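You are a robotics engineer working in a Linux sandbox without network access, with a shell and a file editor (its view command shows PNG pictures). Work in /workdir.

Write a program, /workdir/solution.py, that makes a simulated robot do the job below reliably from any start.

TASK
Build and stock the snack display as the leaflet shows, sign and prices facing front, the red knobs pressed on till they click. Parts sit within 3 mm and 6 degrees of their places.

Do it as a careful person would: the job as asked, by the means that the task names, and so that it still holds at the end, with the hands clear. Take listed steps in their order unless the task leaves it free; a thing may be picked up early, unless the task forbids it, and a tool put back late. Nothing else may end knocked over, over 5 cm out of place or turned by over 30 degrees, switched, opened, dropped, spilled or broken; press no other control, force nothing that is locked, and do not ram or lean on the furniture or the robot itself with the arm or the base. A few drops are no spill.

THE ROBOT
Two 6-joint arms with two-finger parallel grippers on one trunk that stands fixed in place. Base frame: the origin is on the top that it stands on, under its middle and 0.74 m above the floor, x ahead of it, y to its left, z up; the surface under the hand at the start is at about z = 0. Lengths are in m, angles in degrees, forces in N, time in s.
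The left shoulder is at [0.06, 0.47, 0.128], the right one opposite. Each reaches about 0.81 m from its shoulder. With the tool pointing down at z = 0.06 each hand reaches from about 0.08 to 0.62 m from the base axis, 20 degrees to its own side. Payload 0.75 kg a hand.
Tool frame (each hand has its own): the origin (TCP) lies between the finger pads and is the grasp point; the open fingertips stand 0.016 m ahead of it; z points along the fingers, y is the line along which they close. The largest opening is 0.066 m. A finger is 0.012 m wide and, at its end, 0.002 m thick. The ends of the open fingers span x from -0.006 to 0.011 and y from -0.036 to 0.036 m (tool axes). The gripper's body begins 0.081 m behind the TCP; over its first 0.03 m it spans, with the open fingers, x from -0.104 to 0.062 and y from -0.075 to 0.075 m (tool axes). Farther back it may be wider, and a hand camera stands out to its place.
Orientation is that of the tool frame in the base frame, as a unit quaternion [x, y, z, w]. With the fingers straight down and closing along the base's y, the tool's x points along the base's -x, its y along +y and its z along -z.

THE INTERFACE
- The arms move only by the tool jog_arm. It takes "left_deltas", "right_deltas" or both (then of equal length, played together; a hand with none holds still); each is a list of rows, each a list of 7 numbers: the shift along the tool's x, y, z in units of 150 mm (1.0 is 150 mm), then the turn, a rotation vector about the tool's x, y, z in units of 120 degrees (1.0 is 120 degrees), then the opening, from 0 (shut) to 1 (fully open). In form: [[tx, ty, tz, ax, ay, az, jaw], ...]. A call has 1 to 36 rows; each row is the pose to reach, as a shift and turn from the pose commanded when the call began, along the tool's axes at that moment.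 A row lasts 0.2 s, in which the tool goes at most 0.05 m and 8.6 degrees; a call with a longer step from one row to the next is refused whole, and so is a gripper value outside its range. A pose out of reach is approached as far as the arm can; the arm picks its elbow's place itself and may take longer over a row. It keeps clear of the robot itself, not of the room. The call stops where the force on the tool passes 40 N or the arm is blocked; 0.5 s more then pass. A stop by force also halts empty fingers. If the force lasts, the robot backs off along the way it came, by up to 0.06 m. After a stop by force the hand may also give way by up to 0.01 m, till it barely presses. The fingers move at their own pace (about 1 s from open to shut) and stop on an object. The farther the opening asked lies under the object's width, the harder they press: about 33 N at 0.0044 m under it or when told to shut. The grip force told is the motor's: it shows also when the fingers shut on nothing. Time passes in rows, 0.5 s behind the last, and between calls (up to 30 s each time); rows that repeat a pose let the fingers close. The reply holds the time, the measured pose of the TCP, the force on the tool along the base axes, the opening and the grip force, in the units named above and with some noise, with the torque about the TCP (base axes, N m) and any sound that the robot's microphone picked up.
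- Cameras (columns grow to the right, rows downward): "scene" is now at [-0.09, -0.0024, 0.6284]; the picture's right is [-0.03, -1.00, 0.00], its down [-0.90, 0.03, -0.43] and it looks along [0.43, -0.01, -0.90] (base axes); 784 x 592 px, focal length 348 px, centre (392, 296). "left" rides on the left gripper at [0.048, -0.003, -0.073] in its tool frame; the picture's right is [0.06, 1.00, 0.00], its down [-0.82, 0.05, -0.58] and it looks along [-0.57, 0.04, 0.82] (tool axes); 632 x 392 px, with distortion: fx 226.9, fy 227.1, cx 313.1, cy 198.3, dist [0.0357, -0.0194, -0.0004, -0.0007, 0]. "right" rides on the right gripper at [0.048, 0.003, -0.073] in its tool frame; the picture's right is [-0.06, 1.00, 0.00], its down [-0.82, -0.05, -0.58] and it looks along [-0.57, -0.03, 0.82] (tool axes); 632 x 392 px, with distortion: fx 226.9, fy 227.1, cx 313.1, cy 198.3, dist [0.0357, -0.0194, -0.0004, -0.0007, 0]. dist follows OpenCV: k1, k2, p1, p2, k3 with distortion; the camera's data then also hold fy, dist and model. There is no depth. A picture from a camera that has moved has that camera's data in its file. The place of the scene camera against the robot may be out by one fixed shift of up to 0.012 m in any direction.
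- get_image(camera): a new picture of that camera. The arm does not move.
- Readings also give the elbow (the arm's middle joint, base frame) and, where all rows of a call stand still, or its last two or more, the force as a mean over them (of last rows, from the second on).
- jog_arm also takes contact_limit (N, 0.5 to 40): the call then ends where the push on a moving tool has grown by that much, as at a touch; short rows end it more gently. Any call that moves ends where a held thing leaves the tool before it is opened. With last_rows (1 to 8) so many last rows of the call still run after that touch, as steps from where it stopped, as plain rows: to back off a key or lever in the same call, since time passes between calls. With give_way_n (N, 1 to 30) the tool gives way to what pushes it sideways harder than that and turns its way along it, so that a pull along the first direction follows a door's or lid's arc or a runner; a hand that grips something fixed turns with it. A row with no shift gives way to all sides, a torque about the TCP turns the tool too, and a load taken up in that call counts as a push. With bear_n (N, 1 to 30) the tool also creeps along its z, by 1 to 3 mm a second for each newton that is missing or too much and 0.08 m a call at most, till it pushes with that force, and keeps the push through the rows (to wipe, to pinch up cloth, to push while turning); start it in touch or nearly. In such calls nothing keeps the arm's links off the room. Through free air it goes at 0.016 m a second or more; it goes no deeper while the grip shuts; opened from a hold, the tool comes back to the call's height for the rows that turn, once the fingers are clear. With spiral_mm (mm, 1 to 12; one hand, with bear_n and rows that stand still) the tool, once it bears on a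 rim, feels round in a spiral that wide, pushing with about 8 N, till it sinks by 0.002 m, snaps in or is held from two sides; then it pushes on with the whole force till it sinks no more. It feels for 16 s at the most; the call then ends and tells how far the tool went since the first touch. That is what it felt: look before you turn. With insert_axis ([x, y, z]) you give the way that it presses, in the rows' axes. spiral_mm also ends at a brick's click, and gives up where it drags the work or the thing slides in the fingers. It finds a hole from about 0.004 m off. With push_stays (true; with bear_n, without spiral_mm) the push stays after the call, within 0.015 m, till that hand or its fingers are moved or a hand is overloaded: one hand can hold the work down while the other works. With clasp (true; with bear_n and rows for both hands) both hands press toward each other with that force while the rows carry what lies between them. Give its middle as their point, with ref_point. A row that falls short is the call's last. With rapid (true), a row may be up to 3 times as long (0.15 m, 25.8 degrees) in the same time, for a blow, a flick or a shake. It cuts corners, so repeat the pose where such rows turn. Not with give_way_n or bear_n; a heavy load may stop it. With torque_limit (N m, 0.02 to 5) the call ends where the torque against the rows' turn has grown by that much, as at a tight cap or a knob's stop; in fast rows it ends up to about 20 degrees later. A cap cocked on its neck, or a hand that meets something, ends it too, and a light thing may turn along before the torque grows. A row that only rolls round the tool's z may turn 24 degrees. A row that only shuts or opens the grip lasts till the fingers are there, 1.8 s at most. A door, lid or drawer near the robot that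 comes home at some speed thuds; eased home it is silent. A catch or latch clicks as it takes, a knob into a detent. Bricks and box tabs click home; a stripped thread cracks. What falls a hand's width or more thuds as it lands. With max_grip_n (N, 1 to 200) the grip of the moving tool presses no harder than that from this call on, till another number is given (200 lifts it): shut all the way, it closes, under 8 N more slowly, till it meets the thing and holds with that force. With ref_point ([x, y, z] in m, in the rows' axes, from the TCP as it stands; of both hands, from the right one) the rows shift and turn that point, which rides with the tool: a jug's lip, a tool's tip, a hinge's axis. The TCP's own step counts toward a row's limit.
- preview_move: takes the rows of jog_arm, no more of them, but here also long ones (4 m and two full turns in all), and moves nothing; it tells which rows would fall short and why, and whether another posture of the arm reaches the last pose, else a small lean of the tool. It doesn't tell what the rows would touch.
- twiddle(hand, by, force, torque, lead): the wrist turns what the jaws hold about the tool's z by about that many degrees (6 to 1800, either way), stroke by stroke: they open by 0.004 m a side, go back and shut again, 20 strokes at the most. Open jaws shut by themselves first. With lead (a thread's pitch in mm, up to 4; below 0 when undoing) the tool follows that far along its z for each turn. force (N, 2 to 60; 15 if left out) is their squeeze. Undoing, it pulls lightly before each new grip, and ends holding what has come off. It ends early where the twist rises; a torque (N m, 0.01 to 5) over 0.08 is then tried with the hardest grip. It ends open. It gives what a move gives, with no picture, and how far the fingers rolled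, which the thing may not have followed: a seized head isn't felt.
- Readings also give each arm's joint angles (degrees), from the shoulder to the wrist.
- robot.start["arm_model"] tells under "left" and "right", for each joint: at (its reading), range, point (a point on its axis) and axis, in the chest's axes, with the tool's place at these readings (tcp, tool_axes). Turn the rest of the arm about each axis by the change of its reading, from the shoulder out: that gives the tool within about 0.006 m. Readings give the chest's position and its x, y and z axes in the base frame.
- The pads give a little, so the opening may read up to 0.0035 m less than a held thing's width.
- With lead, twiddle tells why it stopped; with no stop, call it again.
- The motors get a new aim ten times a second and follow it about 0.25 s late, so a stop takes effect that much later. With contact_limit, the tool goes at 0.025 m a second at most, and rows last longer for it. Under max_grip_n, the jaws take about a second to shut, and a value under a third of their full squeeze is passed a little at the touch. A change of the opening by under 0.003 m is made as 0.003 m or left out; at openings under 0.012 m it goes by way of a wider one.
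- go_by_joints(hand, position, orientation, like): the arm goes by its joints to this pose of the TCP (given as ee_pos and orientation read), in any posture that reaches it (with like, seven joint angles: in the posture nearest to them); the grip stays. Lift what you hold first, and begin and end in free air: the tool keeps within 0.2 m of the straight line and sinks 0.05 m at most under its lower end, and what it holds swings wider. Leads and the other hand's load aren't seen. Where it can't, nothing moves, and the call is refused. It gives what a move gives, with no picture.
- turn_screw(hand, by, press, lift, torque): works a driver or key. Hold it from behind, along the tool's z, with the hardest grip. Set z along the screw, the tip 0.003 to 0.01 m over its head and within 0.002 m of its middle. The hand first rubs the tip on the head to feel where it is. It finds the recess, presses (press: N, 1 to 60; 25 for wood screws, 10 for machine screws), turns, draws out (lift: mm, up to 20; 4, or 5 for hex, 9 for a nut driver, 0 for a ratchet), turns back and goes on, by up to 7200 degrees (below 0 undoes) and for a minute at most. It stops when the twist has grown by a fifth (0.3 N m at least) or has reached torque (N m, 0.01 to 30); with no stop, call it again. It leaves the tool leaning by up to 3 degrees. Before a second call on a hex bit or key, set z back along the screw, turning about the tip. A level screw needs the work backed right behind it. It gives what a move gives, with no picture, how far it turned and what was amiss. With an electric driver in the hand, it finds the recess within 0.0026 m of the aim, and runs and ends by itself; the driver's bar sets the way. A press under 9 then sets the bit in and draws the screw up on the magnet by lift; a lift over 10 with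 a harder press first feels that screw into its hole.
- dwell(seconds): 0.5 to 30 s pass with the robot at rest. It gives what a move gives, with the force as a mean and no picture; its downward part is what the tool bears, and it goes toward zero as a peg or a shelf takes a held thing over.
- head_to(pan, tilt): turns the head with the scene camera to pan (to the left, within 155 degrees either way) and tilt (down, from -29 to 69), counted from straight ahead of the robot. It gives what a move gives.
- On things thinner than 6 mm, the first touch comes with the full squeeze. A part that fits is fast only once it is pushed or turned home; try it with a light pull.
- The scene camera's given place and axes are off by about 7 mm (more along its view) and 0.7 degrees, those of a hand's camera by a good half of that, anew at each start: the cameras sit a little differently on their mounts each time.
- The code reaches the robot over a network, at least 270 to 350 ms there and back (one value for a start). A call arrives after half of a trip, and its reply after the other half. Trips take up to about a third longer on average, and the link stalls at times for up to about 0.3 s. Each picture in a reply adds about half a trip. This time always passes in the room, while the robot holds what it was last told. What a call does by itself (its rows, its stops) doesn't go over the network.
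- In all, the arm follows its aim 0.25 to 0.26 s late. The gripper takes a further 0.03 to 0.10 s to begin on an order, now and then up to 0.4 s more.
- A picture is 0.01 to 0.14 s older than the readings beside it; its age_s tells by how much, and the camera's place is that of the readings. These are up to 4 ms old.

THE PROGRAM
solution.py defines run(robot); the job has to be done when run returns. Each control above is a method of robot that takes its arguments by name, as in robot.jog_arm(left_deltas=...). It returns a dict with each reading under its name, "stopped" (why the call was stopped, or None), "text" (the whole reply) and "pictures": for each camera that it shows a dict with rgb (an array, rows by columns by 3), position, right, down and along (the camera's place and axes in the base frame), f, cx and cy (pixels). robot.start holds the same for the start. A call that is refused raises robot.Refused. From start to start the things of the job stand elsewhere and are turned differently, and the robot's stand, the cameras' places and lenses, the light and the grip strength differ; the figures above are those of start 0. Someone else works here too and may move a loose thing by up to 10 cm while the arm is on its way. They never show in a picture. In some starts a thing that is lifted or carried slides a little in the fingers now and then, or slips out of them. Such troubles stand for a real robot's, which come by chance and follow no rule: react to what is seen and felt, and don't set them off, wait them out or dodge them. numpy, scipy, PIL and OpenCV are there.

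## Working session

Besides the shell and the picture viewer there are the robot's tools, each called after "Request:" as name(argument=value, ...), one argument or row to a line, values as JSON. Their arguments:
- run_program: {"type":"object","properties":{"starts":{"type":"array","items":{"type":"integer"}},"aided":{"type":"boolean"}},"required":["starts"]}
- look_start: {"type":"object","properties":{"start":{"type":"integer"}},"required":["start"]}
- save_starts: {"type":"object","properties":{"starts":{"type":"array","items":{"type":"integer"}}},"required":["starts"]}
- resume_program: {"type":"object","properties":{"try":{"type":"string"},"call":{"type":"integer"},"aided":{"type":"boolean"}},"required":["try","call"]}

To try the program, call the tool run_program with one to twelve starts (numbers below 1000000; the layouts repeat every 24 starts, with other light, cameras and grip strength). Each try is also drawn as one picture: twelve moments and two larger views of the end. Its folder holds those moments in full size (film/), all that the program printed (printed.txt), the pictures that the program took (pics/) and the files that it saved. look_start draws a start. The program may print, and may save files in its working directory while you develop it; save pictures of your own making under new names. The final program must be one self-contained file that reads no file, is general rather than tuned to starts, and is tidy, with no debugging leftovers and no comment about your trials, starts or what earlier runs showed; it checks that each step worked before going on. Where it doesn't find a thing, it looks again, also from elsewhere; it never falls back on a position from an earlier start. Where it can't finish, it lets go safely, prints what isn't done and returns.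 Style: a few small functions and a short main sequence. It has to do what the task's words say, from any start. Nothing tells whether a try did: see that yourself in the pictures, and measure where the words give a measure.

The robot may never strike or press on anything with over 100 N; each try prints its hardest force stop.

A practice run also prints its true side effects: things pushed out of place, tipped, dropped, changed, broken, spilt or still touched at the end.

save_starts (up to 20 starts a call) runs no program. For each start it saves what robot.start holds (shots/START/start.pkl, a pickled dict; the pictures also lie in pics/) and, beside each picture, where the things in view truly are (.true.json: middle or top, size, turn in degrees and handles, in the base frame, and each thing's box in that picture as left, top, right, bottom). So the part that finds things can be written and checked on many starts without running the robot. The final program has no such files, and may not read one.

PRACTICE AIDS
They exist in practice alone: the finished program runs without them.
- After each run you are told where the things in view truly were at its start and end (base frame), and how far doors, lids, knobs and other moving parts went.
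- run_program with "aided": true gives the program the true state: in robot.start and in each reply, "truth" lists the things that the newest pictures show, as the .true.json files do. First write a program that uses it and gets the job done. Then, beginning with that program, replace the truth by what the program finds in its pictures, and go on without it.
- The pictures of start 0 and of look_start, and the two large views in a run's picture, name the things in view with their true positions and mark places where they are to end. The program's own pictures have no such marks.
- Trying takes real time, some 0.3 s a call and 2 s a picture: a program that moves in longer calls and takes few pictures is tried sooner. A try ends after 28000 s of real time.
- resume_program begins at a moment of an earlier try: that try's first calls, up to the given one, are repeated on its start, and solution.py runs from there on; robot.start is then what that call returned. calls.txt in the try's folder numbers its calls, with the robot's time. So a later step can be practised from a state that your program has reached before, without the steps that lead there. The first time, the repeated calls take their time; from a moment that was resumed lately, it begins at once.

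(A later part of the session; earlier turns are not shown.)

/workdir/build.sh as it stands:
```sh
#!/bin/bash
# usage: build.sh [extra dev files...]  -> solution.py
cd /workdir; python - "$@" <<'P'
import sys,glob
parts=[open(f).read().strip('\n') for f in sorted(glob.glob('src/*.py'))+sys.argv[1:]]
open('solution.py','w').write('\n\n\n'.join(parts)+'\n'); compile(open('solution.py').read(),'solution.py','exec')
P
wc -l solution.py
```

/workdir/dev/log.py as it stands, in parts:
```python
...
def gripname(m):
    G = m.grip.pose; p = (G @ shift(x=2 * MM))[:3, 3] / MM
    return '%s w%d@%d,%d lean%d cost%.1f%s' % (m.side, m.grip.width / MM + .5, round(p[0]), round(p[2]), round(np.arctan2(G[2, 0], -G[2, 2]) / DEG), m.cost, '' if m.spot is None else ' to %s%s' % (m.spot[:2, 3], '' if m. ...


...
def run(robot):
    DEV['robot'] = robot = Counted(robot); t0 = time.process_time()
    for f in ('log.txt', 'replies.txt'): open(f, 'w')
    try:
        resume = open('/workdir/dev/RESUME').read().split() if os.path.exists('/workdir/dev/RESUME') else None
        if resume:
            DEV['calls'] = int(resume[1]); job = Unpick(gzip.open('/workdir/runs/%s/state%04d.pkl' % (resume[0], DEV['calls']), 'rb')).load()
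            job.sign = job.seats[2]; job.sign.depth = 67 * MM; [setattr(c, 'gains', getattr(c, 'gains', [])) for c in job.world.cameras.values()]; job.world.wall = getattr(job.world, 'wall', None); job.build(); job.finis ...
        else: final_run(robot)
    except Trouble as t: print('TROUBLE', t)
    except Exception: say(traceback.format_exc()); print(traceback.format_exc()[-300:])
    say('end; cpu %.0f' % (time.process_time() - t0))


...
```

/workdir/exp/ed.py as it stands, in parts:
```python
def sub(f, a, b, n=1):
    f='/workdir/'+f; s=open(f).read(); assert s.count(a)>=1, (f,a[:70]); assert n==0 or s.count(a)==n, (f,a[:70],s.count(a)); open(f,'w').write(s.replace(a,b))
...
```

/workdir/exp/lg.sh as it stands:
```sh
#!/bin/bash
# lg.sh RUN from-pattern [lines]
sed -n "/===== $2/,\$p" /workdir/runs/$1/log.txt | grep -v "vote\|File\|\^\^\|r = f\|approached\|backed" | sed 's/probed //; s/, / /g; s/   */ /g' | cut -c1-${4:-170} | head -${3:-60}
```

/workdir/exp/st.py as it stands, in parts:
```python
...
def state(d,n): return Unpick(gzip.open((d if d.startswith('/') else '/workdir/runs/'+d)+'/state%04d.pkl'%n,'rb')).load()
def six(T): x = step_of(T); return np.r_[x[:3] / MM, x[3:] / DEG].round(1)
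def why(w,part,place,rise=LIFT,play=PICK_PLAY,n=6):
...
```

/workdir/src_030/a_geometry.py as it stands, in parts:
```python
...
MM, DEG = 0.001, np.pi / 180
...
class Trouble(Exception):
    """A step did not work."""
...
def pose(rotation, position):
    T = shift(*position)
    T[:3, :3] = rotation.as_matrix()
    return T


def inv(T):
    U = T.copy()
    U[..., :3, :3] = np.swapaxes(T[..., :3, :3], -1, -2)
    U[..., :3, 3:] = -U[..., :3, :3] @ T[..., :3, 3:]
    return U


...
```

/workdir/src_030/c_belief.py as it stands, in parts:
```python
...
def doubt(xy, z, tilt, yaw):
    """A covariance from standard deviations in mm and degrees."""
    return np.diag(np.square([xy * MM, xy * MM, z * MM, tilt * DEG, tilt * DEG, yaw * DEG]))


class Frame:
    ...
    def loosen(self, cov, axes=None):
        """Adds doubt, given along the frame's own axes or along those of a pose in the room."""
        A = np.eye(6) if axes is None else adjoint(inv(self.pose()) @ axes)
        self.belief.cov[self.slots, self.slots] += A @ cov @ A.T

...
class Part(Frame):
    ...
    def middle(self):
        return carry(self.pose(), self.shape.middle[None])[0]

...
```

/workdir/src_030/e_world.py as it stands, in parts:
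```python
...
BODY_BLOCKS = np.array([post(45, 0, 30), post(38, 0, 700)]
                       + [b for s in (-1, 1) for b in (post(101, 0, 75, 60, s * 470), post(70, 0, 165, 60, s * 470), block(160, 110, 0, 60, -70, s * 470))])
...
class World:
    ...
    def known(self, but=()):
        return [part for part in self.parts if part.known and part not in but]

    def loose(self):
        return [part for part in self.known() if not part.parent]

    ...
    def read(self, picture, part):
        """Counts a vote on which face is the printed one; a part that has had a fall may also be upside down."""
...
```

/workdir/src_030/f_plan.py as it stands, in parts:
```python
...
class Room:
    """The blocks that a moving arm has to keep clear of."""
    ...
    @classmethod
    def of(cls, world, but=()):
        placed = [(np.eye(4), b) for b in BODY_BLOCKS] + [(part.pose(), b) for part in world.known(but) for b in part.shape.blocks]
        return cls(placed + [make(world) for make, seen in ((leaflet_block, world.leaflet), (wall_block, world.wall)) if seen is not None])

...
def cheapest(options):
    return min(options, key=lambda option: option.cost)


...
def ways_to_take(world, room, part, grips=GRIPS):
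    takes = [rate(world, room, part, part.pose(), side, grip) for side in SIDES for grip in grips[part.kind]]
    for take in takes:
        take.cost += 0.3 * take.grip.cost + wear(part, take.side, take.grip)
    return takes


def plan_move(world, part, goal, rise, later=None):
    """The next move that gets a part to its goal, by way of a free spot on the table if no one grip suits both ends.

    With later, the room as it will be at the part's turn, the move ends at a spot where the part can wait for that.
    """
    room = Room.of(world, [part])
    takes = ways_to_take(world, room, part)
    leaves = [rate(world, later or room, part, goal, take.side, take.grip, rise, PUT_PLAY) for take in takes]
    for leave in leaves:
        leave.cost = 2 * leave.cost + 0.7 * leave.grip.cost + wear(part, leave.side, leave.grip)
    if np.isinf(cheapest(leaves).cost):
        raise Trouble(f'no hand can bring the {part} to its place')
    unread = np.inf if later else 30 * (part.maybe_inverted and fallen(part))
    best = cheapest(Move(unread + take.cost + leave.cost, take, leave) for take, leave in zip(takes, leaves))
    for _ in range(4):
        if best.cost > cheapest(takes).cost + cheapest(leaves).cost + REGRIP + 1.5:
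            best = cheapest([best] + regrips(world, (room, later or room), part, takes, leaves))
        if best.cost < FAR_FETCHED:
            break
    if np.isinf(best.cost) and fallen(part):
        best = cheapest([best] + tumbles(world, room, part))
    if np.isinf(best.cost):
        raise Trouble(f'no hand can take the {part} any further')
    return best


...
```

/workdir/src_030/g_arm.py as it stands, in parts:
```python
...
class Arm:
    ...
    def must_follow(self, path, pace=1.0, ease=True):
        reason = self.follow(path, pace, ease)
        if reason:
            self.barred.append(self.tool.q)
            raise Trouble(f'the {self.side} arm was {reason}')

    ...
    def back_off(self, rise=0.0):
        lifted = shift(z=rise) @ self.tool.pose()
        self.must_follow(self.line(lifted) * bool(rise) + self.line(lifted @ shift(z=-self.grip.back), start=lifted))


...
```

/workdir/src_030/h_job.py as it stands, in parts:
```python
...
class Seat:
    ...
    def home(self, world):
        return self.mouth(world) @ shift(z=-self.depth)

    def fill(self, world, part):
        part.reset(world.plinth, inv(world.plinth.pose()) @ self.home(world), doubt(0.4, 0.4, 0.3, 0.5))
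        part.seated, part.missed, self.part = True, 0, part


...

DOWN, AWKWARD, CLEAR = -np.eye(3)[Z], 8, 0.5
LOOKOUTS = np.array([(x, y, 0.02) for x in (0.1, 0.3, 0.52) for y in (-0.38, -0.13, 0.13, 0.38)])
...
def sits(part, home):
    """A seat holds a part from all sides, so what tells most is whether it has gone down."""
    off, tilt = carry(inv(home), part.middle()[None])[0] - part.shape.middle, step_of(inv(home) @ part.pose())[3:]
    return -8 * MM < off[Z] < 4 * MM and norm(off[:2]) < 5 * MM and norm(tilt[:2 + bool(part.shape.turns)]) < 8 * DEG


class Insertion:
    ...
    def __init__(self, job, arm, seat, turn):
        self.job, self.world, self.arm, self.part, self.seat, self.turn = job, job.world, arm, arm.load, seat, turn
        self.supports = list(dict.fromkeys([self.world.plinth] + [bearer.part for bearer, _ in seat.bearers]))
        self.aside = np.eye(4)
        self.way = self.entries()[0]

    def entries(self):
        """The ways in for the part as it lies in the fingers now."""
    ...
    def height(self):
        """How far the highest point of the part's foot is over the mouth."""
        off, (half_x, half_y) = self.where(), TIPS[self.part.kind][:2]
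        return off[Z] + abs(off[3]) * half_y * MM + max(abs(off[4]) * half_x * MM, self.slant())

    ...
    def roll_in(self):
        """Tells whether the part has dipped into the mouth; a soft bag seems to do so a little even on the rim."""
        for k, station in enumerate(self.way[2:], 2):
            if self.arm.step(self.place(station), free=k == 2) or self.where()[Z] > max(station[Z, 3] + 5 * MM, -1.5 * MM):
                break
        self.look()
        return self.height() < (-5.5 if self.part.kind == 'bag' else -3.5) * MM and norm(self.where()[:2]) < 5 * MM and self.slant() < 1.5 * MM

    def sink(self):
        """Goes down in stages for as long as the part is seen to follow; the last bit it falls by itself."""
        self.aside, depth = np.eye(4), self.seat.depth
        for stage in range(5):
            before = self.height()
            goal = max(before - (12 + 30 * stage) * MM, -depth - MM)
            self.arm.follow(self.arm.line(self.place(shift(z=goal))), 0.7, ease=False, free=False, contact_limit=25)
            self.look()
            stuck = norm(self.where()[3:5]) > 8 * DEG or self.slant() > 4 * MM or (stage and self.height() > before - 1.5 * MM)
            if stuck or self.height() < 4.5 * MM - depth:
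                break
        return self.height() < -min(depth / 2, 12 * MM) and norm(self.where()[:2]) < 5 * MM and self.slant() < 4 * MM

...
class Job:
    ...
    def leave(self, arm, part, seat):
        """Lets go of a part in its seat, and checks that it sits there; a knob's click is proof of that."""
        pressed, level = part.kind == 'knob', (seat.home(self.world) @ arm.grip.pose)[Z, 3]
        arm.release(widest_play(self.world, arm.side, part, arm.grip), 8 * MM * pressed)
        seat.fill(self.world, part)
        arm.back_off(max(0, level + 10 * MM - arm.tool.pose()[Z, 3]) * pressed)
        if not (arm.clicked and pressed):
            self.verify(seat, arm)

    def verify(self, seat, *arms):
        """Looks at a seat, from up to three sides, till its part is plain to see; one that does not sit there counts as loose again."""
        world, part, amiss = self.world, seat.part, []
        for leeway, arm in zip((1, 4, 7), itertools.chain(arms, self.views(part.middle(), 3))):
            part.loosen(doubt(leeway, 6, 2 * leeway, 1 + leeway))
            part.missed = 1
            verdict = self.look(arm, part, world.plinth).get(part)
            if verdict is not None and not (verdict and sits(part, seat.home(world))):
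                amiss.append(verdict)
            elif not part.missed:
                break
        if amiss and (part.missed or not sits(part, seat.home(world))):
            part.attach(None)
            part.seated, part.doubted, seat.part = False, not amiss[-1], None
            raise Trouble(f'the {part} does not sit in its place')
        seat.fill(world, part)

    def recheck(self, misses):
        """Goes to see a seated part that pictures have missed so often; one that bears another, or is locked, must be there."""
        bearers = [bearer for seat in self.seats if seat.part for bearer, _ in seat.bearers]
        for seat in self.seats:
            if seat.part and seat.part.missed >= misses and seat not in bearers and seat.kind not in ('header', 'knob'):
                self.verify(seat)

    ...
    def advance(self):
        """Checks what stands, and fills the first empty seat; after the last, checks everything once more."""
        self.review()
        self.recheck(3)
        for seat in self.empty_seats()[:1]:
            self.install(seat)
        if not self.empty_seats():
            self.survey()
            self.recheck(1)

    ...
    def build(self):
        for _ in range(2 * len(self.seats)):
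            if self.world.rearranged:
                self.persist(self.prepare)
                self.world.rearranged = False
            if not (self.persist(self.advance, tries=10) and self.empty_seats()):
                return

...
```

View /workdir/v/a.jpg

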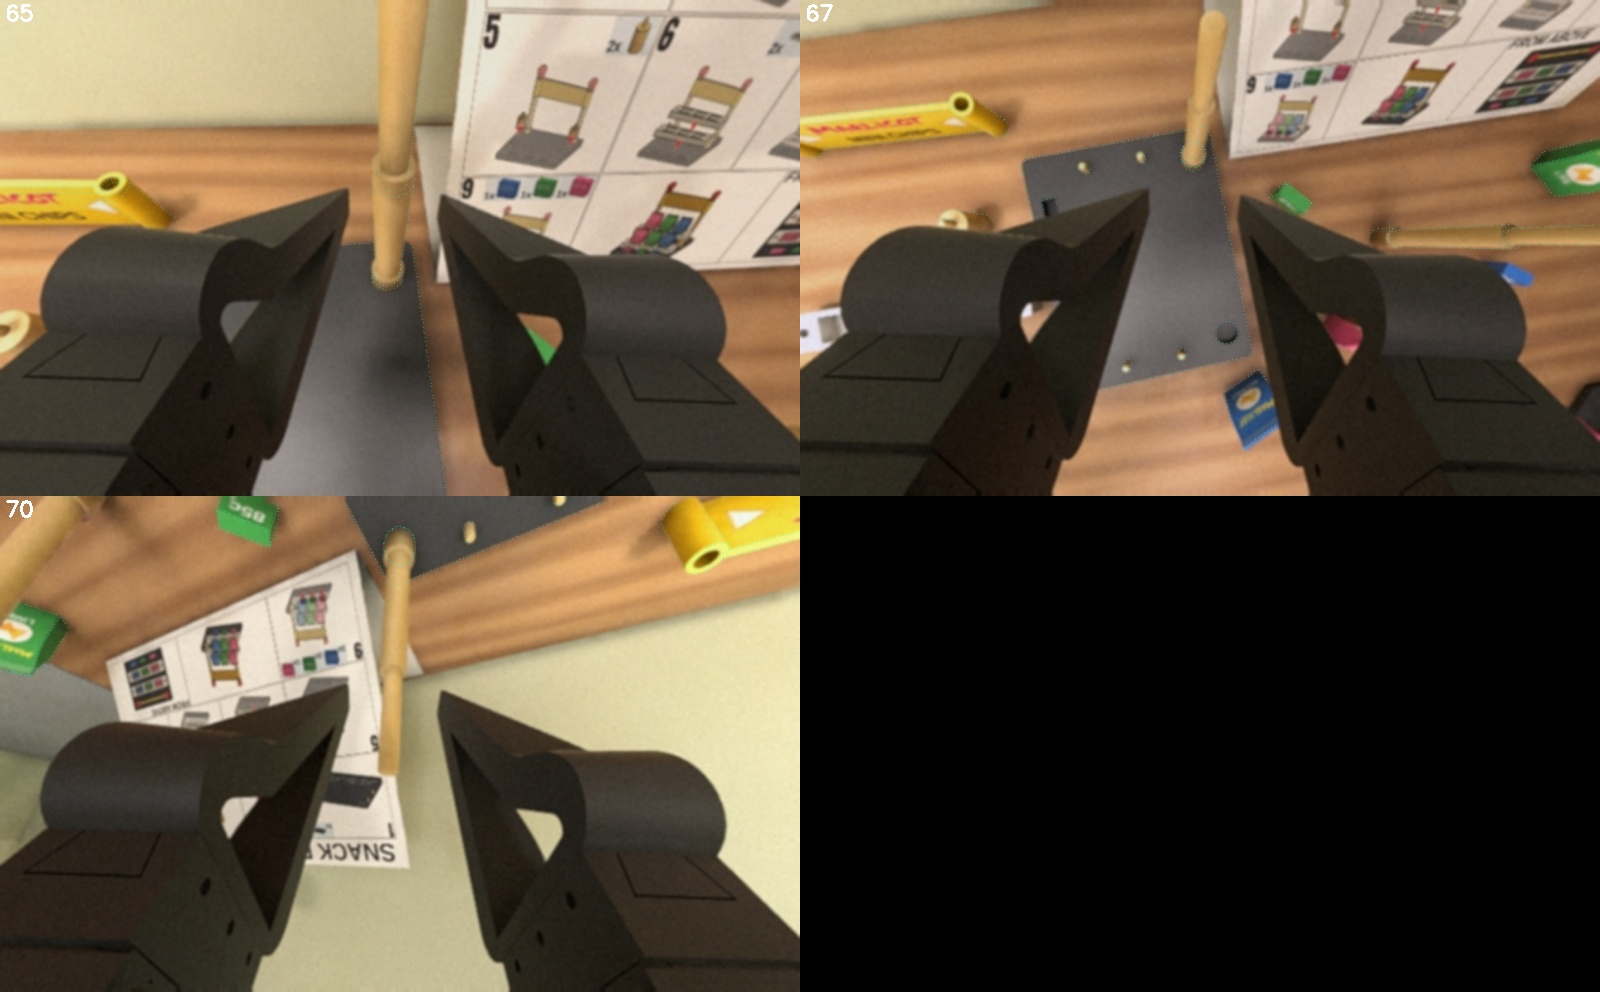

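```bash
cd /workdir && export OMP_NUM_THREADS=1 && cat > exp/t.py <<'EOF'
exec(open('/workdir/exp/st.py').read())
job=state('030_start83',660); w=job.world; seat=[s for s in job.seats if s.name=='lower blue bag'][0]
part=[p for p in w.loose() if p.kind=='bag'][0]; print(part,part.middle()/MM,six(inv(seat.home(w))@part.pose()))
why(w,part,part.pose(),n=8)
print('tight'); why(w,part,part.pose(),play=3*MM,n=8)
EOF
python exp/t.py; for s in "030_start73 upper pink" "030_start78 right knob" "030_start75 left mast"; do set -- $s; echo "#### $s"; exp/lg.sh $1 "$2 $3" 200 170 | grep -v "grip \|approached\|look\|lined up\| roll " | head -32; done
```

```text
blue bag [354.98 129.8   52.95] [ -1.2 -14.1 -13.  -26.1   0.6   0.1]
left 52 [ 0. 75.] 20 over [ -21.  -39.  -50. -160.  -36.  -32.] palm [ 3. 21. 24.] tips [-1.4 10.7  9.7]
left 52 [ 0. 74.] 30 over [ -25.  -44.  -58. -167.  -47.  -37.] palm [ 8. 37. 38.] tips [-4.4  5.4  9.6]
left 52 [-0. 75.] -50 over [ -31.  -51.  -57. -149.  -34. -109.] palm [23. 34. 28.] tips [-5.9 -2.4  4.5]
left 52 [ 0. 72.] 50 over [ -31.  -52.  -57. -148.  -34.  -53.] palm [33. 59. 61.] tips [-5.9 -2.4  7.7]
left 52 [ 0. 61.] 10 over [ -19.  -33.  -39. -155.  -25.  -29.] palm [-7.  4. 16.] tips [-6.7  0.5  0.6]
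right 52 [ 0. 47.] 50 over [  -6.    4.   15. -155.    2. -141.] palm [ -7. -11. -13.] tips [ 0.6 -3.2  1.3]
left 3 [10. 82.] 50 over [   3.  -39.  -63. -106.  -41.  -71.] palm [13. 30. 19.] tips [-8.1 -0.5 -6.7]
right 3 [10. 82.] 50 over [   5.  -21.  -35. -107.  -37. -103.] palm [13. 30. 19.] tips [-8.1 -0.5 -6.7]
tight
left 52 [ 0. 75.] 20 over [ -21.  -39.  -50. -160.  -36.  -32.] palm [ 3. 21. 24.] tips [ 0.6 11.3 11.2]
left 52 [ 0. 74.] 30 over [ -25.  -44.  -58. -167.  -47.  -37.] palm [ 8. 37. 38.] tips [-4.4  6.7 11.1]
left 52 [-0. 75.] -50 over [ -31.  -51.  -57. -149.  -34. -109.] palm [23. 34. 28.] tips [-5.9  1.6  5.7]
left 52 [ 0. 72.] 50 over [ -31.  -52.  -57. -148.  -34.  -53.] palm [33. 59. 61.] tips [-5.9  1.6  8.6]
left 52 [ 0. 61.] 10 over [ -19.  -33.  -39. -155.  -25.  -29.] palm [-7.  4. 16.] tips [-6.6  0.5  4. ]
left 52 [-0. 75.] -40 over [ -27.  -48.  -65. -161.  -43. -120.] palm [2. 8. 6.] tips [-7.7  1.8  7.1]
left 52 [ 0. 73.] 40 over [ -28.  -49.  -64. -161.  -43.  -43.] palm [19. 47. 52.] tips [-7.7  2.3 10.1]
left 52 [-0. 74.] -60 over [ -34.  -53.  -50. -132.  -28.  -92.] palm [43. 62. 52.] tips [-7.8  1.6  4. ]
#### 030_start73 upper pink
 375 840.6 ===== upper pink bag
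 375 840.6 sits [385. -59.1 -70.3 -0.1 -0. 168.8] False
 375 840.6 sits [364.8 47.3 -70.2 -0. 0. 105.4] False
 375 840.6 pick pink bag [ 457. -297. 40.] right w52@0,73 lean-50 cost5.4
 385 865.4 in hand [-0.1 -1.3 -2.2 0.2 0.2 -0.2]
 385 865.4 insert [-4.5 4.5 8.7 9.9 4.5 0. ]
 388 875.9 [-4.6 5.3 39.0 11.9 4.1 -1.4] F [-2.2 -8.9 -2.2] came over
 401 894.1 [-0.2 -1.8 -2.4 -2.9 0.1 -0.1] F [-3.3 -10.1 1.9] rolled False
 414 912.6 [-2.0 -6.5 -2.1 -7.3 0.4 -0.1] F [1.2 4.8 4.4] rolled False
 425 928.4 [-2.1 -0.1 8.4 0.5 1.6 0.1] F [-0.3 -0.8 0.2] rolled False
 434 941.8 [-3.5 -3.0 11.2 -8.2 3.9 -0.0] F [1.3 3.5 1.0] rolled False
 446 959.1 [0.4 -3.9 -3.5 -7.4 0.6 -0.8] F [-2.2 -5.2 2.5] rolled False
 446 959.1 TROUBLE in run : the pink bag has shifted in the fingers
 446 959.1 recover
 447 962.8 glance
 449 970.4 glance
 450 970.4 set down
 458 986.0 glance
 459 986.0 sits [ 0. 0.4 -1.6 -0.2 -0.3 -0.1] True
 459 986.0 ===== upper pink bag
 459 986.0 sits [383.6 -62.6 -70.5 0.1 0.1 169.5] False
 459 986.0 sits [ 58. -219.8 -71.1 -0.2 -0.2 -58.2] False
 460 997.1 pick pink bag [189. 8. 39.] left w52@0,76 lean-20 cost5.3
 469 1016.7 in hand [-0.3 0.7 0.3 -0.7 -0.1 -0.2]
 469 1016.7 insert [ 4.5 4.5 11.6 16.5 -7.5 0. ]
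 472 1030.8 [-10.0 -13.5 39.5 18.8 -9.9 0.1] F [1.1 -1.3 0.9] came over
 481 1043.8 [1.9 -8.3 -4.9 -7.7 -0.4 -0.2] F [-2.7 3.3 1.2] rolled False
 492 1061.4 [1.3 -11.3 -2.1 -9.2 -0.2 -0.1] F [-2.2 4.7 1.0] rolled False
 503 1079.1 [-1.8 0.0 -8.1 -0.3 0.1 0.1] F [-1.9 4.1 -0.8] rolled True
 505 1082.3 [-2.4 0.6 -15.5 -0.0 0.4 0.1] F [1.2 -0.3 4.1] sunk True
 505 1082.3 leave; in hand [ -0.8 -20.7 7.2 -20.6 0.4 -0. ]
 508 1087.1 sits [-0.6 -1.2 1.2 -0. -0.1 0. ] True
#### 030_start78 right knob
 160 406.5 ===== right knob
 160 406.5 pick knob [200. 337. 16.] left w27@-2,21 lean-40 cost5.2
 170 428.3 in hand [ 0.8 0. 0. 0.5 -1.5 -0. ]
 170 428.3 insert [ 0. -3.7 9. 24. 0. 0. ]
 172 438.0 [2.2 -5.8 19.3 27.0 -1.0 -0.4] F [-0.9 2.1 -1.0] came over
 185 458.6 [-0.8 -0.6 -6.0 -0.3 0.2 -0.5] F [-5.0 7.6 -1.5] rolled True
 186 462.2 [1.7 1.3 -7.8 0.7 -1.5 -0.3] F [3.7 -6.3 14.9] pressed 14
 187 464.3 reply {'heard': 'snap'}
 187 464.3 [1.1 1.8 -9.1 1.2 -2.7 -0.2] F [1.1 -2.3 18.5] pressed 20
 188 469.1 [0.0 1.2 -8.9 0.5 -1.2 -0.5] F [-4.1 6.7 3.8] pressed 1
 188 469.1 leave; in hand [ 0.5 0.1 0.3 0.7 -4.6 0. ]
 189 471.0 TROUBLE in follow : the left arm cannot reach that far
 189 471.0 recover
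 189 471.0 glance
 191 477.4 glance
 192 477.4 glance
 193 477.4 sits [ 0.4 -0.5 0. 0.1 -0. 0.4] True
 193 477.4 ===== left riser
 193 477.4 sits [ -1.4 -320.4 -21.5 -0. 0.2 87.5] False
 193 477.4 sits [ 178.8 -212. -21.6 -0.2 0. 87.5] False
 193 477.4 pick riser [147. -60. 27.] left w28@1,33 lean30 cost1.2
 202 498.7 in hand [-0.2 0.3 -1.5 0.2 -0.4 -0. ]
 202 498.7 insert [ -0.9 -0.9 5.3 10.5 -10.5 0. ]
 205 510.4 [0.0 -49.4 49.1 11.8 -12.5 0.5] F [-0.4 0.4 -0.2] came over
 214 524.0 [0.5 -0.1 -9.9 -0.5 0.4 -0.1] F [-2.3 5.8 1.0] rolled True
 216 526.7 [0.4 -0.0 -15.6 -0.5 0.8 -0.3] F [-0.6 -0.5 1.2] sunk True
 216 526.7 leave; in hand [-0.5 -0.1 -1.8 -0.2 0.1 0. ]
 219 531.5 sits [ 0.5 -0.2 -0.5 -0.1 0.3 0. ] True
 219 531.5 glance
 220 531.5 sits [-0.1 0.2 -0.9 0.3 -0.1 0.1] True
 220 531.5 ===== right riser
 220 531.5 sits [-217.5 -320.6 -21.3 -0. 0.2 87.5] False
#### 030_start75 left mast
 31 93.8 ===== left mast
 31 93.8 sits [353.6 -7.9 -9. -0. 0. 99.4] False
 31 93.8 sits [307. 63.3 -9. -0.1 -0. 99.6] False
 31 93.8 pick mast [ 415. -200. 104.] right w18@0,130 lean70 cost1.1
 42 152.4 in hand [ 0.1 -0.5 -0.4 -0.2 0.3 0. ]
 42 152.4 insert [ -2.7 -2.7 8.2 -12.6 12.6 0. ]
 45 166.5 [-11.3 44.8 42.5 -14.1 13.5 -0.1] F [3.3 4.3 1.1] came over
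 54 181.2 [-3.4 1.3 14.2 -9.6 10.4 -0.0] F [-1.9 -6.2 1.0] rolled False
 59 188.7 [-2.7 -0.8 12.7 -10.4 10.7 -0.0] F [-2.2 -6.8 1.9] rolled False
 72 207.9 [0.2 4.7 -2.4 0.6 -0.0 -0.6] F [-4.1 -9.7 1.5] rolled False
 85 228.1 [0.5 5.4 -1.7 0.6 -0.3 -0.6] F [-2.9 -7.9 3.3] rolled False
 97 246.5 [-1.1 0.6 2.4 4.1 0.3 -0.5] F [-3.1 -7.8 0.5] rolled False
 109 264.8 [-1.9 0.6 6.1 4.0 0.7 -0.3] F [-3.4 -8.1 0.7] rolled False
 122 284.3 [0.0 3.5 -1.8 0.2 -0.1 -0.3] F [-3.4 -8.8 2.1] rolled False
 132 300.1 [-2.7 2.0 12.2 7.3 8.3 -0.0] F [-3.2 -6.2 0.2] rolled False
 132 300.1 TROUBLE in run : the mast does not go in
 132 300.1 recover
 133 303.8 glance
 136 313.6 glance
 137 313.6 set down
 144 328.0 glance
 145 328.0 ===== left mast
 145 328.0 sits [ 149.1 -351.2 -8.8 -0.3 -0.2 -46.5] False
 145 328.0 sits [307. 63.8 -9.7 -0.1 -0.1 99.7] False
 146 340.0 pick mast [110. 60. 104.] left w18@0,130 lean50 cost0.1
 153 352.1 in hand [-1.5 -1.6 0.8 -0.8 -0.3 -0. ]
 153 352.1 insert [-3.7 0. 8.3 0. 18. 0. ]
 156 364.8 [-25.1 24.5 44.0 5.3 21.2 -0.9] F [0.4 0.1 -0.3] came over
 165 377.7 [3.1 -1.8 -1.7 -0.7 -1.6 -0.5] F [3.0 -5.4 2.1] rolled False
 174 391.7 [0.8 -0.1 -8.7 0.0 -0.5 0.1] F [3.8 -4.5 -0.8] rolled True
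 176 394.5 [0.5 -0.5 -9.5 -0.1 -0.4 -0.2] F [-0.4 1.2 0.7] sunk True
 176 394.5 leave; in hand [-13.4 0.2 1. 0. 5.1 0. ]
```

```bash
cd /workdir && export OMP_NUM_THREADS=1 && python - <<'EOF'
exec(open('/workdir/exp/ed.py').read())
sub(F, '''    def of(cls, world, but=()):
        placed = [(np.eye(4), b) for b in BODY_BLOCKS] + [(part.pose(), b) for part in world.known(but) for b in part.shape.blocks]
''', '''    def of(cls, world, but=(), give=0.0):
        """The room without some parts, and with the bags smaller by what they give."""
        placed = [(np.eye(4), b) for b in BODY_BLOCKS]
        placed += [(part.pose(), b - np.r_[0, 0, 0, give, give, 0, 0] * (part.kind == 'bag')) for part in world.known(but) for b in part.shape.blocks]
''')
sub(F, '''    takes = ways_to_take(world, room, part)
    leaves =''', '''    takes = ways_to_take(world, room, part)
    if np.isinf(cheapest(takes).cost):
        takes = ways_to_take(world, Room.of(world, [part], 7 * MM), part)
    leaves =''')
sub(G, "raise Trouble(f'the {self.side} arm was {reason}')", "raise Trouble(f'the {self.side} arm fell short ({reason})')")
sub(H, "return -8 * MM < off[Z] < 4 * MM", "return -15 * MM < off[Z] < 4 * MM")
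sub(H, '''        self.aside = np.eye(4)
        self.way = self.entries()[0]
''', '''        self.aside, self.give = np.eye(4), 2 * MM * (self.part.kind == 'bag')
        self.way = self.entries()[0]
''')
sub(H, "return self.height() < (-5.5 if self.part.kind == 'bag' else -3.5) * MM and", "return self.height() < -3.5 * MM - self.give and")
sub(H, "return self.height() < -min(depth / 2, 12 * MM) and", "return self.height() < -min(depth / 2, 12 * MM) - self.give and")
sub(H, '''        seat.fill(self.world, part)
        arm.back_off(max(''', '''        seat.fill(self.world, part)
        part.missed = OFTEN
        arm.back_off(max(''')
sub(H, "DOWN, AWKWARD, CLEAR = -np.eye(3)[Z], 8, 0.5", "DOWN, AWKWARD, CLEAR, OFTEN = -np.eye(3)[Z], 8, 0.5, 3")
sub(H, "self.recheck(3)", "self.recheck(OFTEN)")
sub(H, "part.loosen(doubt(leeway, 6, 2 * leeway, 1 + leeway))", "part.loosen(doubt(leeway, 6, 1.5 if part.kind == 'mast' else 2 * leeway, 1 + leeway))")
sub(H, '''        world, part, amiss = self.world, seat.part, []
''', '''        world, part, amiss = self.world, seat.part, False
''')
sub(H, "                amiss.append(verdict)\n", "                amiss = True\n")
sub(H, "part.seated, part.doubted, seat.part = False, not amiss[-1], None", "part.seated, part.doubted, seat.part = False, True, None")
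EOF
./build.sh dev/log.py; cat src/b_parts.py | sed -n 60,122p; cat > exp/t.py <<'EOF'
exec(open('/workdir/exp/st.py').read())
job=state('030_start83',660); w=job.world; seat=[s for s in job.seats if s.name=='lower blue bag'][0]
part=[p for p in w.loose() if p.kind=='bag'][0]; print(part,part.middle()/MM,six(inv(seat.home(w))@part.pose()))
for t in sorted(ways_to_take(w,Room.of(w,[part],7*MM),part),key=lambda t:t.cost)[:5]: print(gripname(t))
print(gripname(plan_move(w,part,seat.home(w),seat.depth+8*MM)))
EOF
python exp/t.py
```

```text
2406 solution.py
        for ring, z in rims:
            corners, normals = faces_of(prism(ring, z, z + 1))
            edges.append(np.stack([corners[0], np.roll(corners[0], -1, 0), normals[-1], normals[-1]], 1))
            painted += [False] * len(ring)
        self.sample(np.vstack(edges), np.array(painted))
        self.corners = np.vstack(self.hulls)
        self.middle = (self.corners.min(0) + self.corners.max(0)) / 2
        self.outline = self.points[np.unique(np.round(self.points / (12 * MM)), axis=0, return_index=True)[1]]

    def sample(self, edges, painted):
        span = edges[:, 1] - edges[:, 0]
        counts = np.ceil(norm(span) / (1.5 * MM)).astype(int)
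        k = np.repeat(np.arange(len(edges)), counts)
        share = np.concatenate([(np.arange(n) + 0.5) / n for n in counts])
        self.points, self.steps = edges[k, 0] + share[:, None] * span[k], span[k] / counts[k, None]
        self.normals, self.painted = edges[k, 2:], painted[k]
        bend = (self.normals[:, 0] * self.normals[:, 1]).sum(1)
        self.sharp = (bend < 0.6) | ((bend > 0.9999) & (self.normals[:, 0, Z] > 0.9999))


def bag(wide=1.0, thick=1.0):
    """A bag, squeezed to a share of its width or thickness; no edge shows where the crimp begins."""
    body = [(rect(52 * wide, depth * thick), z) for depth, z in ((26, 0), (26, 41), (19, 56), (3, 71))]
    shape = Shape([body, prism(rect(52 * wide, 3 * thick), 71, 80)], (),
                  [block(52, 26, 0, 50), block(52, 21, 50, 62), block(52, 12, 62, 71), block(52, 4, 71, 80)])
    shape.normals[abs(shape.points[:, Z] - 71 * MM) < 0.01 * MM] = 0
    return shape


PLATE, SOCKET, MAST_X, MAST_Y, PEG_X, FRONT_ROW, REAR_ROW, TAG_ROW, PITCH = 22, 12, 98, 78, 108, -36, 24, -82, 66
PEGS = [(s * PEG_X, y) for s in (-1, 1) for y in (FRONT_ROW, REAR_ROW)]
COLUMNS = {'pink': -PITCH, 'green': 0, 'blue': PITCH}
SHAPES = {
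    'plinth': Shape([prism(rect(260, 204, radius=8), 2, PLATE)] + [lathe([(4, PLATE), (4, 33.5), (2.9, 36)], *at) for at in PEGS],
                    [(disc(12.6, s * MAST_X, MAST_Y), PLATE) for s in (-1, 1)] + [(rect(37.2, 15.2, x, TAG_ROW), PLATE) for x in COLUMNS.values()],
                    [block(260, 204, 0, PLATE)] + [post(4, PLATE, 36, *at) for at in PEGS], turns=1, tan=range(1, 5)),
    'mast': Shape([lathe([(12, 0), (12, 29)]), lathe([(9, 29), (9, 142.5)]), lathe([(6, 142.5), (6, 208)])], (),
                  [post(12, 0, 29), post(9, 29, 143), post(6, 143, 208)], turns=0),
    'header': Shape([prism(disc(11, s * MAST_X), 0, 55) for s in (-1, 1)] + [prism(rect(180, 6), 0, 55)],
                    [(disc(6.6, s * MAST_X), 55) for s in (-1, 1)],
                    [post(11, 0, 55, s * MAST_X) for s in (-1, 1)] + [block(180, 6, 0, 55)]),
    'knob': Shape([lathe([(11, 0), (11, 11)]), ball(13.5, 32)], (), [post(13.5, 0, 32)], turns=0),
    'riser': Shape([lathe([(14, 0), (14, 40)]), lathe([(4, 40), (4, 51.5), (2.9, 54)])], (), [post(14, 0, 40), post(4, 40, 54)], turns=0),
    'shelf': Shape([prism(rect(240, 40, radius=4), 0, 24)],
                   [(disc(4.4, s * PEG_X, corners=12), 24) for s in (-1, 1)] + [(rect(53.2, 27.2, x), 24) for x in COLUMNS.values()],
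                   [block(240, 40, 0, 24)]),
    'bag': bag(),
    'tag': Shape([prism(rect(36, 14), 0, 32)], (), [block(36, 14, 0, 32)]),
}
KIT = ([('plinth', 'black')] + [('header', 'yellow')] + 2 * [('shelf', 'white')] + [('bag', c) for c in COLUMNS for _ in (0, 1)]
       + [('tag', c) for c in COLUMNS] + 2 * [('knob', 'red')] + 2 * [('mast', 'tan')] + 2 * [('riser', 'tan')])


@functools.lru_cache(maxsize=8)
def fingers(width, whole=False):
    """The two fingers in the tool's axes, with or without their roots; only the edges that stand out against the room are kept."""
    tip, root = ((-24.2, 23.3, 6.6, 28, -50), (0.1, 10.3, 0, 2, 15.7)), ((-29, 32, 7, 33, -72), (-24.2, 29, 6.6, 31, -48))
    shape = Shape([[(rect(b - a, outer - inner, (a + b) / 2, s * (width / MM + inner + outer) / 2), z) for a, b, inner, outer, z in sections]
                   for s in (-1, 1) for sections in (tip, root)[:1 + whole]], blocks=[block(20, 20, -50, 16)])
    shape.sharp[:] = False
    shape.normals[shape.points[:, Z] < np.where(shape.points[:, X] < 0, -48, -20) * MM] = 0
    return shape
blue bag [354.98 129.8   52.95] [ -1.2 -14.1 -13.  -26.1   0.6   0.1]
left w52@0,76 lean20 cost2.7
left w52@0,75 lean30 cost3.5
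left w52@0,48 lean-60 costinf
left w52@0,48 lean-50 costinf
left w52@0,49 lean-40 costinf
left w52@0,76 lean20 cost7.8
```

```bash
cd /workdir && python - <<'EOF'
s=open('dev/log.py').read()
s=s.replace("job.world.wall = getattr(job.world, 'wall', None); job.build()","exec(' '.join(resume[2:]), dict(globals(), job=job)); job.build()")
open('dev/log.py','w').write(s)
EOF
echo "030_start83 660 job.upset=True; [setattr(p,'doubted',True) for p in job.world.loose() if p.kind=='bag']" > dev/RESUME; ./build.sh dev/log.py
```

```text
2406 solution.py
```

Request:
resume_program(
  try="030_start83",
  call=660,
)

```text
start 83: the program ran to its end; ended at 1893 s after 198 calls; force stops 0; side effects: none; picture: runs/031_start83/film.png
truly, at the start (base frame, m): display plinth middle [0.427, 0.1, 0.018], turned -179.0 degrees; riser middle [0.232, 0.275, 0.027], turned -33.0 degrees; bag shelf middle [0.328, 0.51, 0.012], turned -88.0 degrees; pink mini bag middle [0.296, -0.122, 0.04], turned 55.0 degrees; green mini bag middle [0.438, -0.417, 0.04], turned 34.0 degrees; blue mini bag middle [0.249, 0.007, 0.04], turned 114.0 degrees; sign mast middle [0.4, -0.185, 0.104], turned -72.0 degrees; riser middle [0.498, 0.271, 0.027], turned 56.0 degrees; bag shelf middle [0.414, 0.342, 0.012], turned -92.0 degrees; pink mini bag middle [0.141, -0.336, 0.04], turned 9.0 degrees; green mini bag middle [0.187, -0.192, 0.04], turned 74.0 degrees; blue mini bag middle [0.315, -0.045, 0.04], turned -160.0 degrees; sign mast middle [0.4, -0.081, 0.104], turned -110.0 degrees; header sign middle [0.607, 0.327, 0.028], turned -93.0 degrees; pink price tag middle [0.321, -0.201, 0.016], turned -117.0 degrees; green price tag middle [0.463, -0.079, 0.016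], turned -137.0 degrees
truly, at the end (base frame, m): display plinth middle [0.427, 0.1, 0.018], turned -179.0 degrees; riser middle [0.319, 0.074, 0.049], turned 104.0 degrees; bag shelf middle [0.427, 0.076, 0.074], turned 1.0 degrees; pink mini bag middle [0.493, 0.078, 0.11], turned -178.0 degrees; green mini bag middle [0.427, 0.076, 0.11], turned -179.0 degrees; blue mini bag middle [0.36, 0.074, 0.11], turned 1.0 degrees; sign mast middle [0.33, 0.02, 0.114], turned -72.0 degrees; bag shelf middle [0.426, 0.136, 0.034], turned 1.0 degrees; pink mini bag middle [0.493, 0.137, 0.07], turned 1.0 degrees; green mini bag middle [0.426, 0.137, 0.07], turned -179.0 degrees; blue mini bag middle [0.361, 0.136, 0.07], turned 2.0 degrees; sign mast middle [0.526, 0.023, 0.114], turned -16.0 degrees; header sign middle [0.428, 0.021, 0.178], turned -179.0 degrees; pink price tag middle [0.492, 0.182, 0.026], turned -179.0 degrees; green price tag middle [0.426, 0.182, 0.026], turned -179.0 degrees; blue price tag middle [0.36, 0.18, 0.026], turned -179.0 degrees
The display is built and stocked.
```

```bash
cd /workdir && rm dev/RESUME; grep -v "grip \|approached\| roll \|glance\|lined up" runs/031_start83/log.txt | cut -c1-170 | head -48
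```

```text
 660    0.0 recover
 661    0.0    look green_bag:NO(e0.42 p0.70 s0 n48 d0.1/0.0)
 662    0.0    look
 662    0.0 search blue bag
 664 1472.6    look blue_bag:okW(e0.48 p0.61 s7 n128 d2.9/2.0)
 664 1472.6    detect blue bag 0.67 [355. 114.  69.] up [-0.  -0.7  0.7]
 666 1477.1    look blue_bag:ok(e0.81 p0.99 s1 n142 d0.4/0.6)
 666 1477.1    detect blue bag 0 [355. 114.  70.] up [-0.  -0.7  0.7]
 668 1484.4    look blue_bag:ok(e0.85 p0.99 s1 n122 d0.2/0.7)
 668 1484.4    detect blue bag 0 [355. 114.  69.] up [-0.  -0.7  0.7]
 671 1496.0    vote pink tag 0.28  
 671 1496.0    look blue_bag:ok(e0.75 p0.98 s1 n127 d1.1/0.2)
 671 1496.0    detect blue bag 0 [355. 113.  69.] up [-0.  -0.7  0.7]
 672 1496.0    look
 672 1496.0    sits [-0.2 -0.1 -1.1 -0.3 -0.   0.1] True
 672 1496.0 ===== lower blue bag
 672 1496.0    sits [ -1.2  -8.1  10.2 -43.7   0.7   0.7] False
 672 1496.0 pick blue bag [355. 114.  69.] left w52@0,51 lean45 cost13.7 to [0.5  0.25] up [0. 1. 0.]
 676 1513.9    look blue_bag:okW(e0.78 p0.98 s2 n98 d2.2/0.7)
 678 1517.1    look green_bag:NO(e0.38 p0.55 s1 n170 d0.2/0.1) blue_bag:ok(e0.79 p0.97 s4 n74 d0.9/0.2)
 682 1524.7    look green_bag:NO(e0.39 p0.59 s1 n146 d0.2/0.1) blue_bag:ok(e0.82 p0.93 s4 n154 d0.7/1.3)
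 682 1524.7    in hand [-0.2 -0.5 -1.5  1.1  0.4 -0.5]
 682 1524.7 set down
 685 1534.8    look blue_bag:ok(e0.84 p1.00 s1 n154 d0.4/0.2)
 690 1543.5    look blue_bag:ok(e0.84 p0.99 s7 n147 d2.0/0.2)
 690 1543.5 pick blue bag [501. 292.  13.] left w52@0,72 lean-60 cost4.5
 695 1556.9    look blue_bag:ok(e0.83 p0.92 s1 n138 d0.7/0.3)
 697 1560.6    look blue_bag:ok(e0.91 p0.97 s4 n170 d1.3/0.2)
 701 1568.0    look blue_bag:ok(e0.92 p0.89 s1 n133 d0.8/0.7)
 701 1568.0    in hand [ 0.6  0.1  0.4 -0.5 -0.4 -0.2]
 701 1568.0 insert [ -4.5  -4.5  11.6 -16.5   7.5   0. ]
 704 1577.6    look plinth:ok(e0.82 p0.68 s0 n35 d0.2/0.0) shelf:ok(e0.91 p0.97 s1 n182 d0.6/0.2) blue_bag:ok(e0.86 p0.95 s0 n129 d0.5/0.4)
 704 1577.6    probed [-8.1, -49.4, 34.3, -18.6, 9.4, 0.2] F [0.6, -0.8, -0.3] came over
 707 1582.7    look plinth:okW(e0.82 p0.42 s0 n26 d0.9/0.4) shelf:ok(e0.93 p0.96 s1 n47 d0.4/0.1) blue_bag:ok(e0.79 p0.90 s0 n129 d0.2/0.2)
 709 1585.5    look plinth:ok(e0.88 p0.46 s0 n26 d0.1/0.0) shelf:ok(e0.88 p0.97 s0 n46 d0.2/0.1) blue_bag:ok(e0.88 p0.94 s4 n127 d1.0/0.1)
 715 1593.0    look plinth:unseen shelf:ok(e0.87 p1.00 s2 n194 d1.0/0.3) blue_bag:ok(e0.85 p0.99 s6 n123 d1.3/0.2)
 715 1593.0    probed [0.2, 1.1, -10.0, 0.5, -0.5, -0.1] F [1.1, -1.6, 1.8] rolled True
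 717 1595.5    look plinth:unseen shelf:ok(e0.87 p0.98 s1 n275 d0.4/0.1) blue_bag:ok(e0.84 p0.99 s0 n114 d0.4/0.3)
 717 1595.5    probed [-1.3, 1.5, -17.0, 0.7, -0.2, 0.4] F [0.9, 0.2, 2.0] sunk True
 717 1595.5 leave; in hand [ 0.8  0.7 -2.1  0.4 -0.5 -0.3]
 720 1600.2    look plinth:unseen blue_bag:ok(e0.75 p0.94 s1 n154 d1.3/0.3)
 720 1600.2    sits [-0.8  0.5 -0.8  0.2 -0.1  0.2] True
 720 1600.2 ===== prepare
 720 1600.2    leaflet ([0.521, -0.021, 0.514, -0.447], 30) wall 0.715
 721 1600.2    look
 721 1600.2    sits [-0.2 -0.4 -1.8 -0.4  0.1  0.1] True
 721 1600.2 ===== pink tag
 721 1600.2    sits [176.1 381.4  -9.3   1.1   0.   61.8] False
```

```bash
cd /workdir && ./build.sh dev/log.py && rm -rf src_032 && cp -r src src_032 && ls dev
```

```text
2406 solution.py
KEEP
log.py
only.py
selfcol.py
steep.py
steps.py
```

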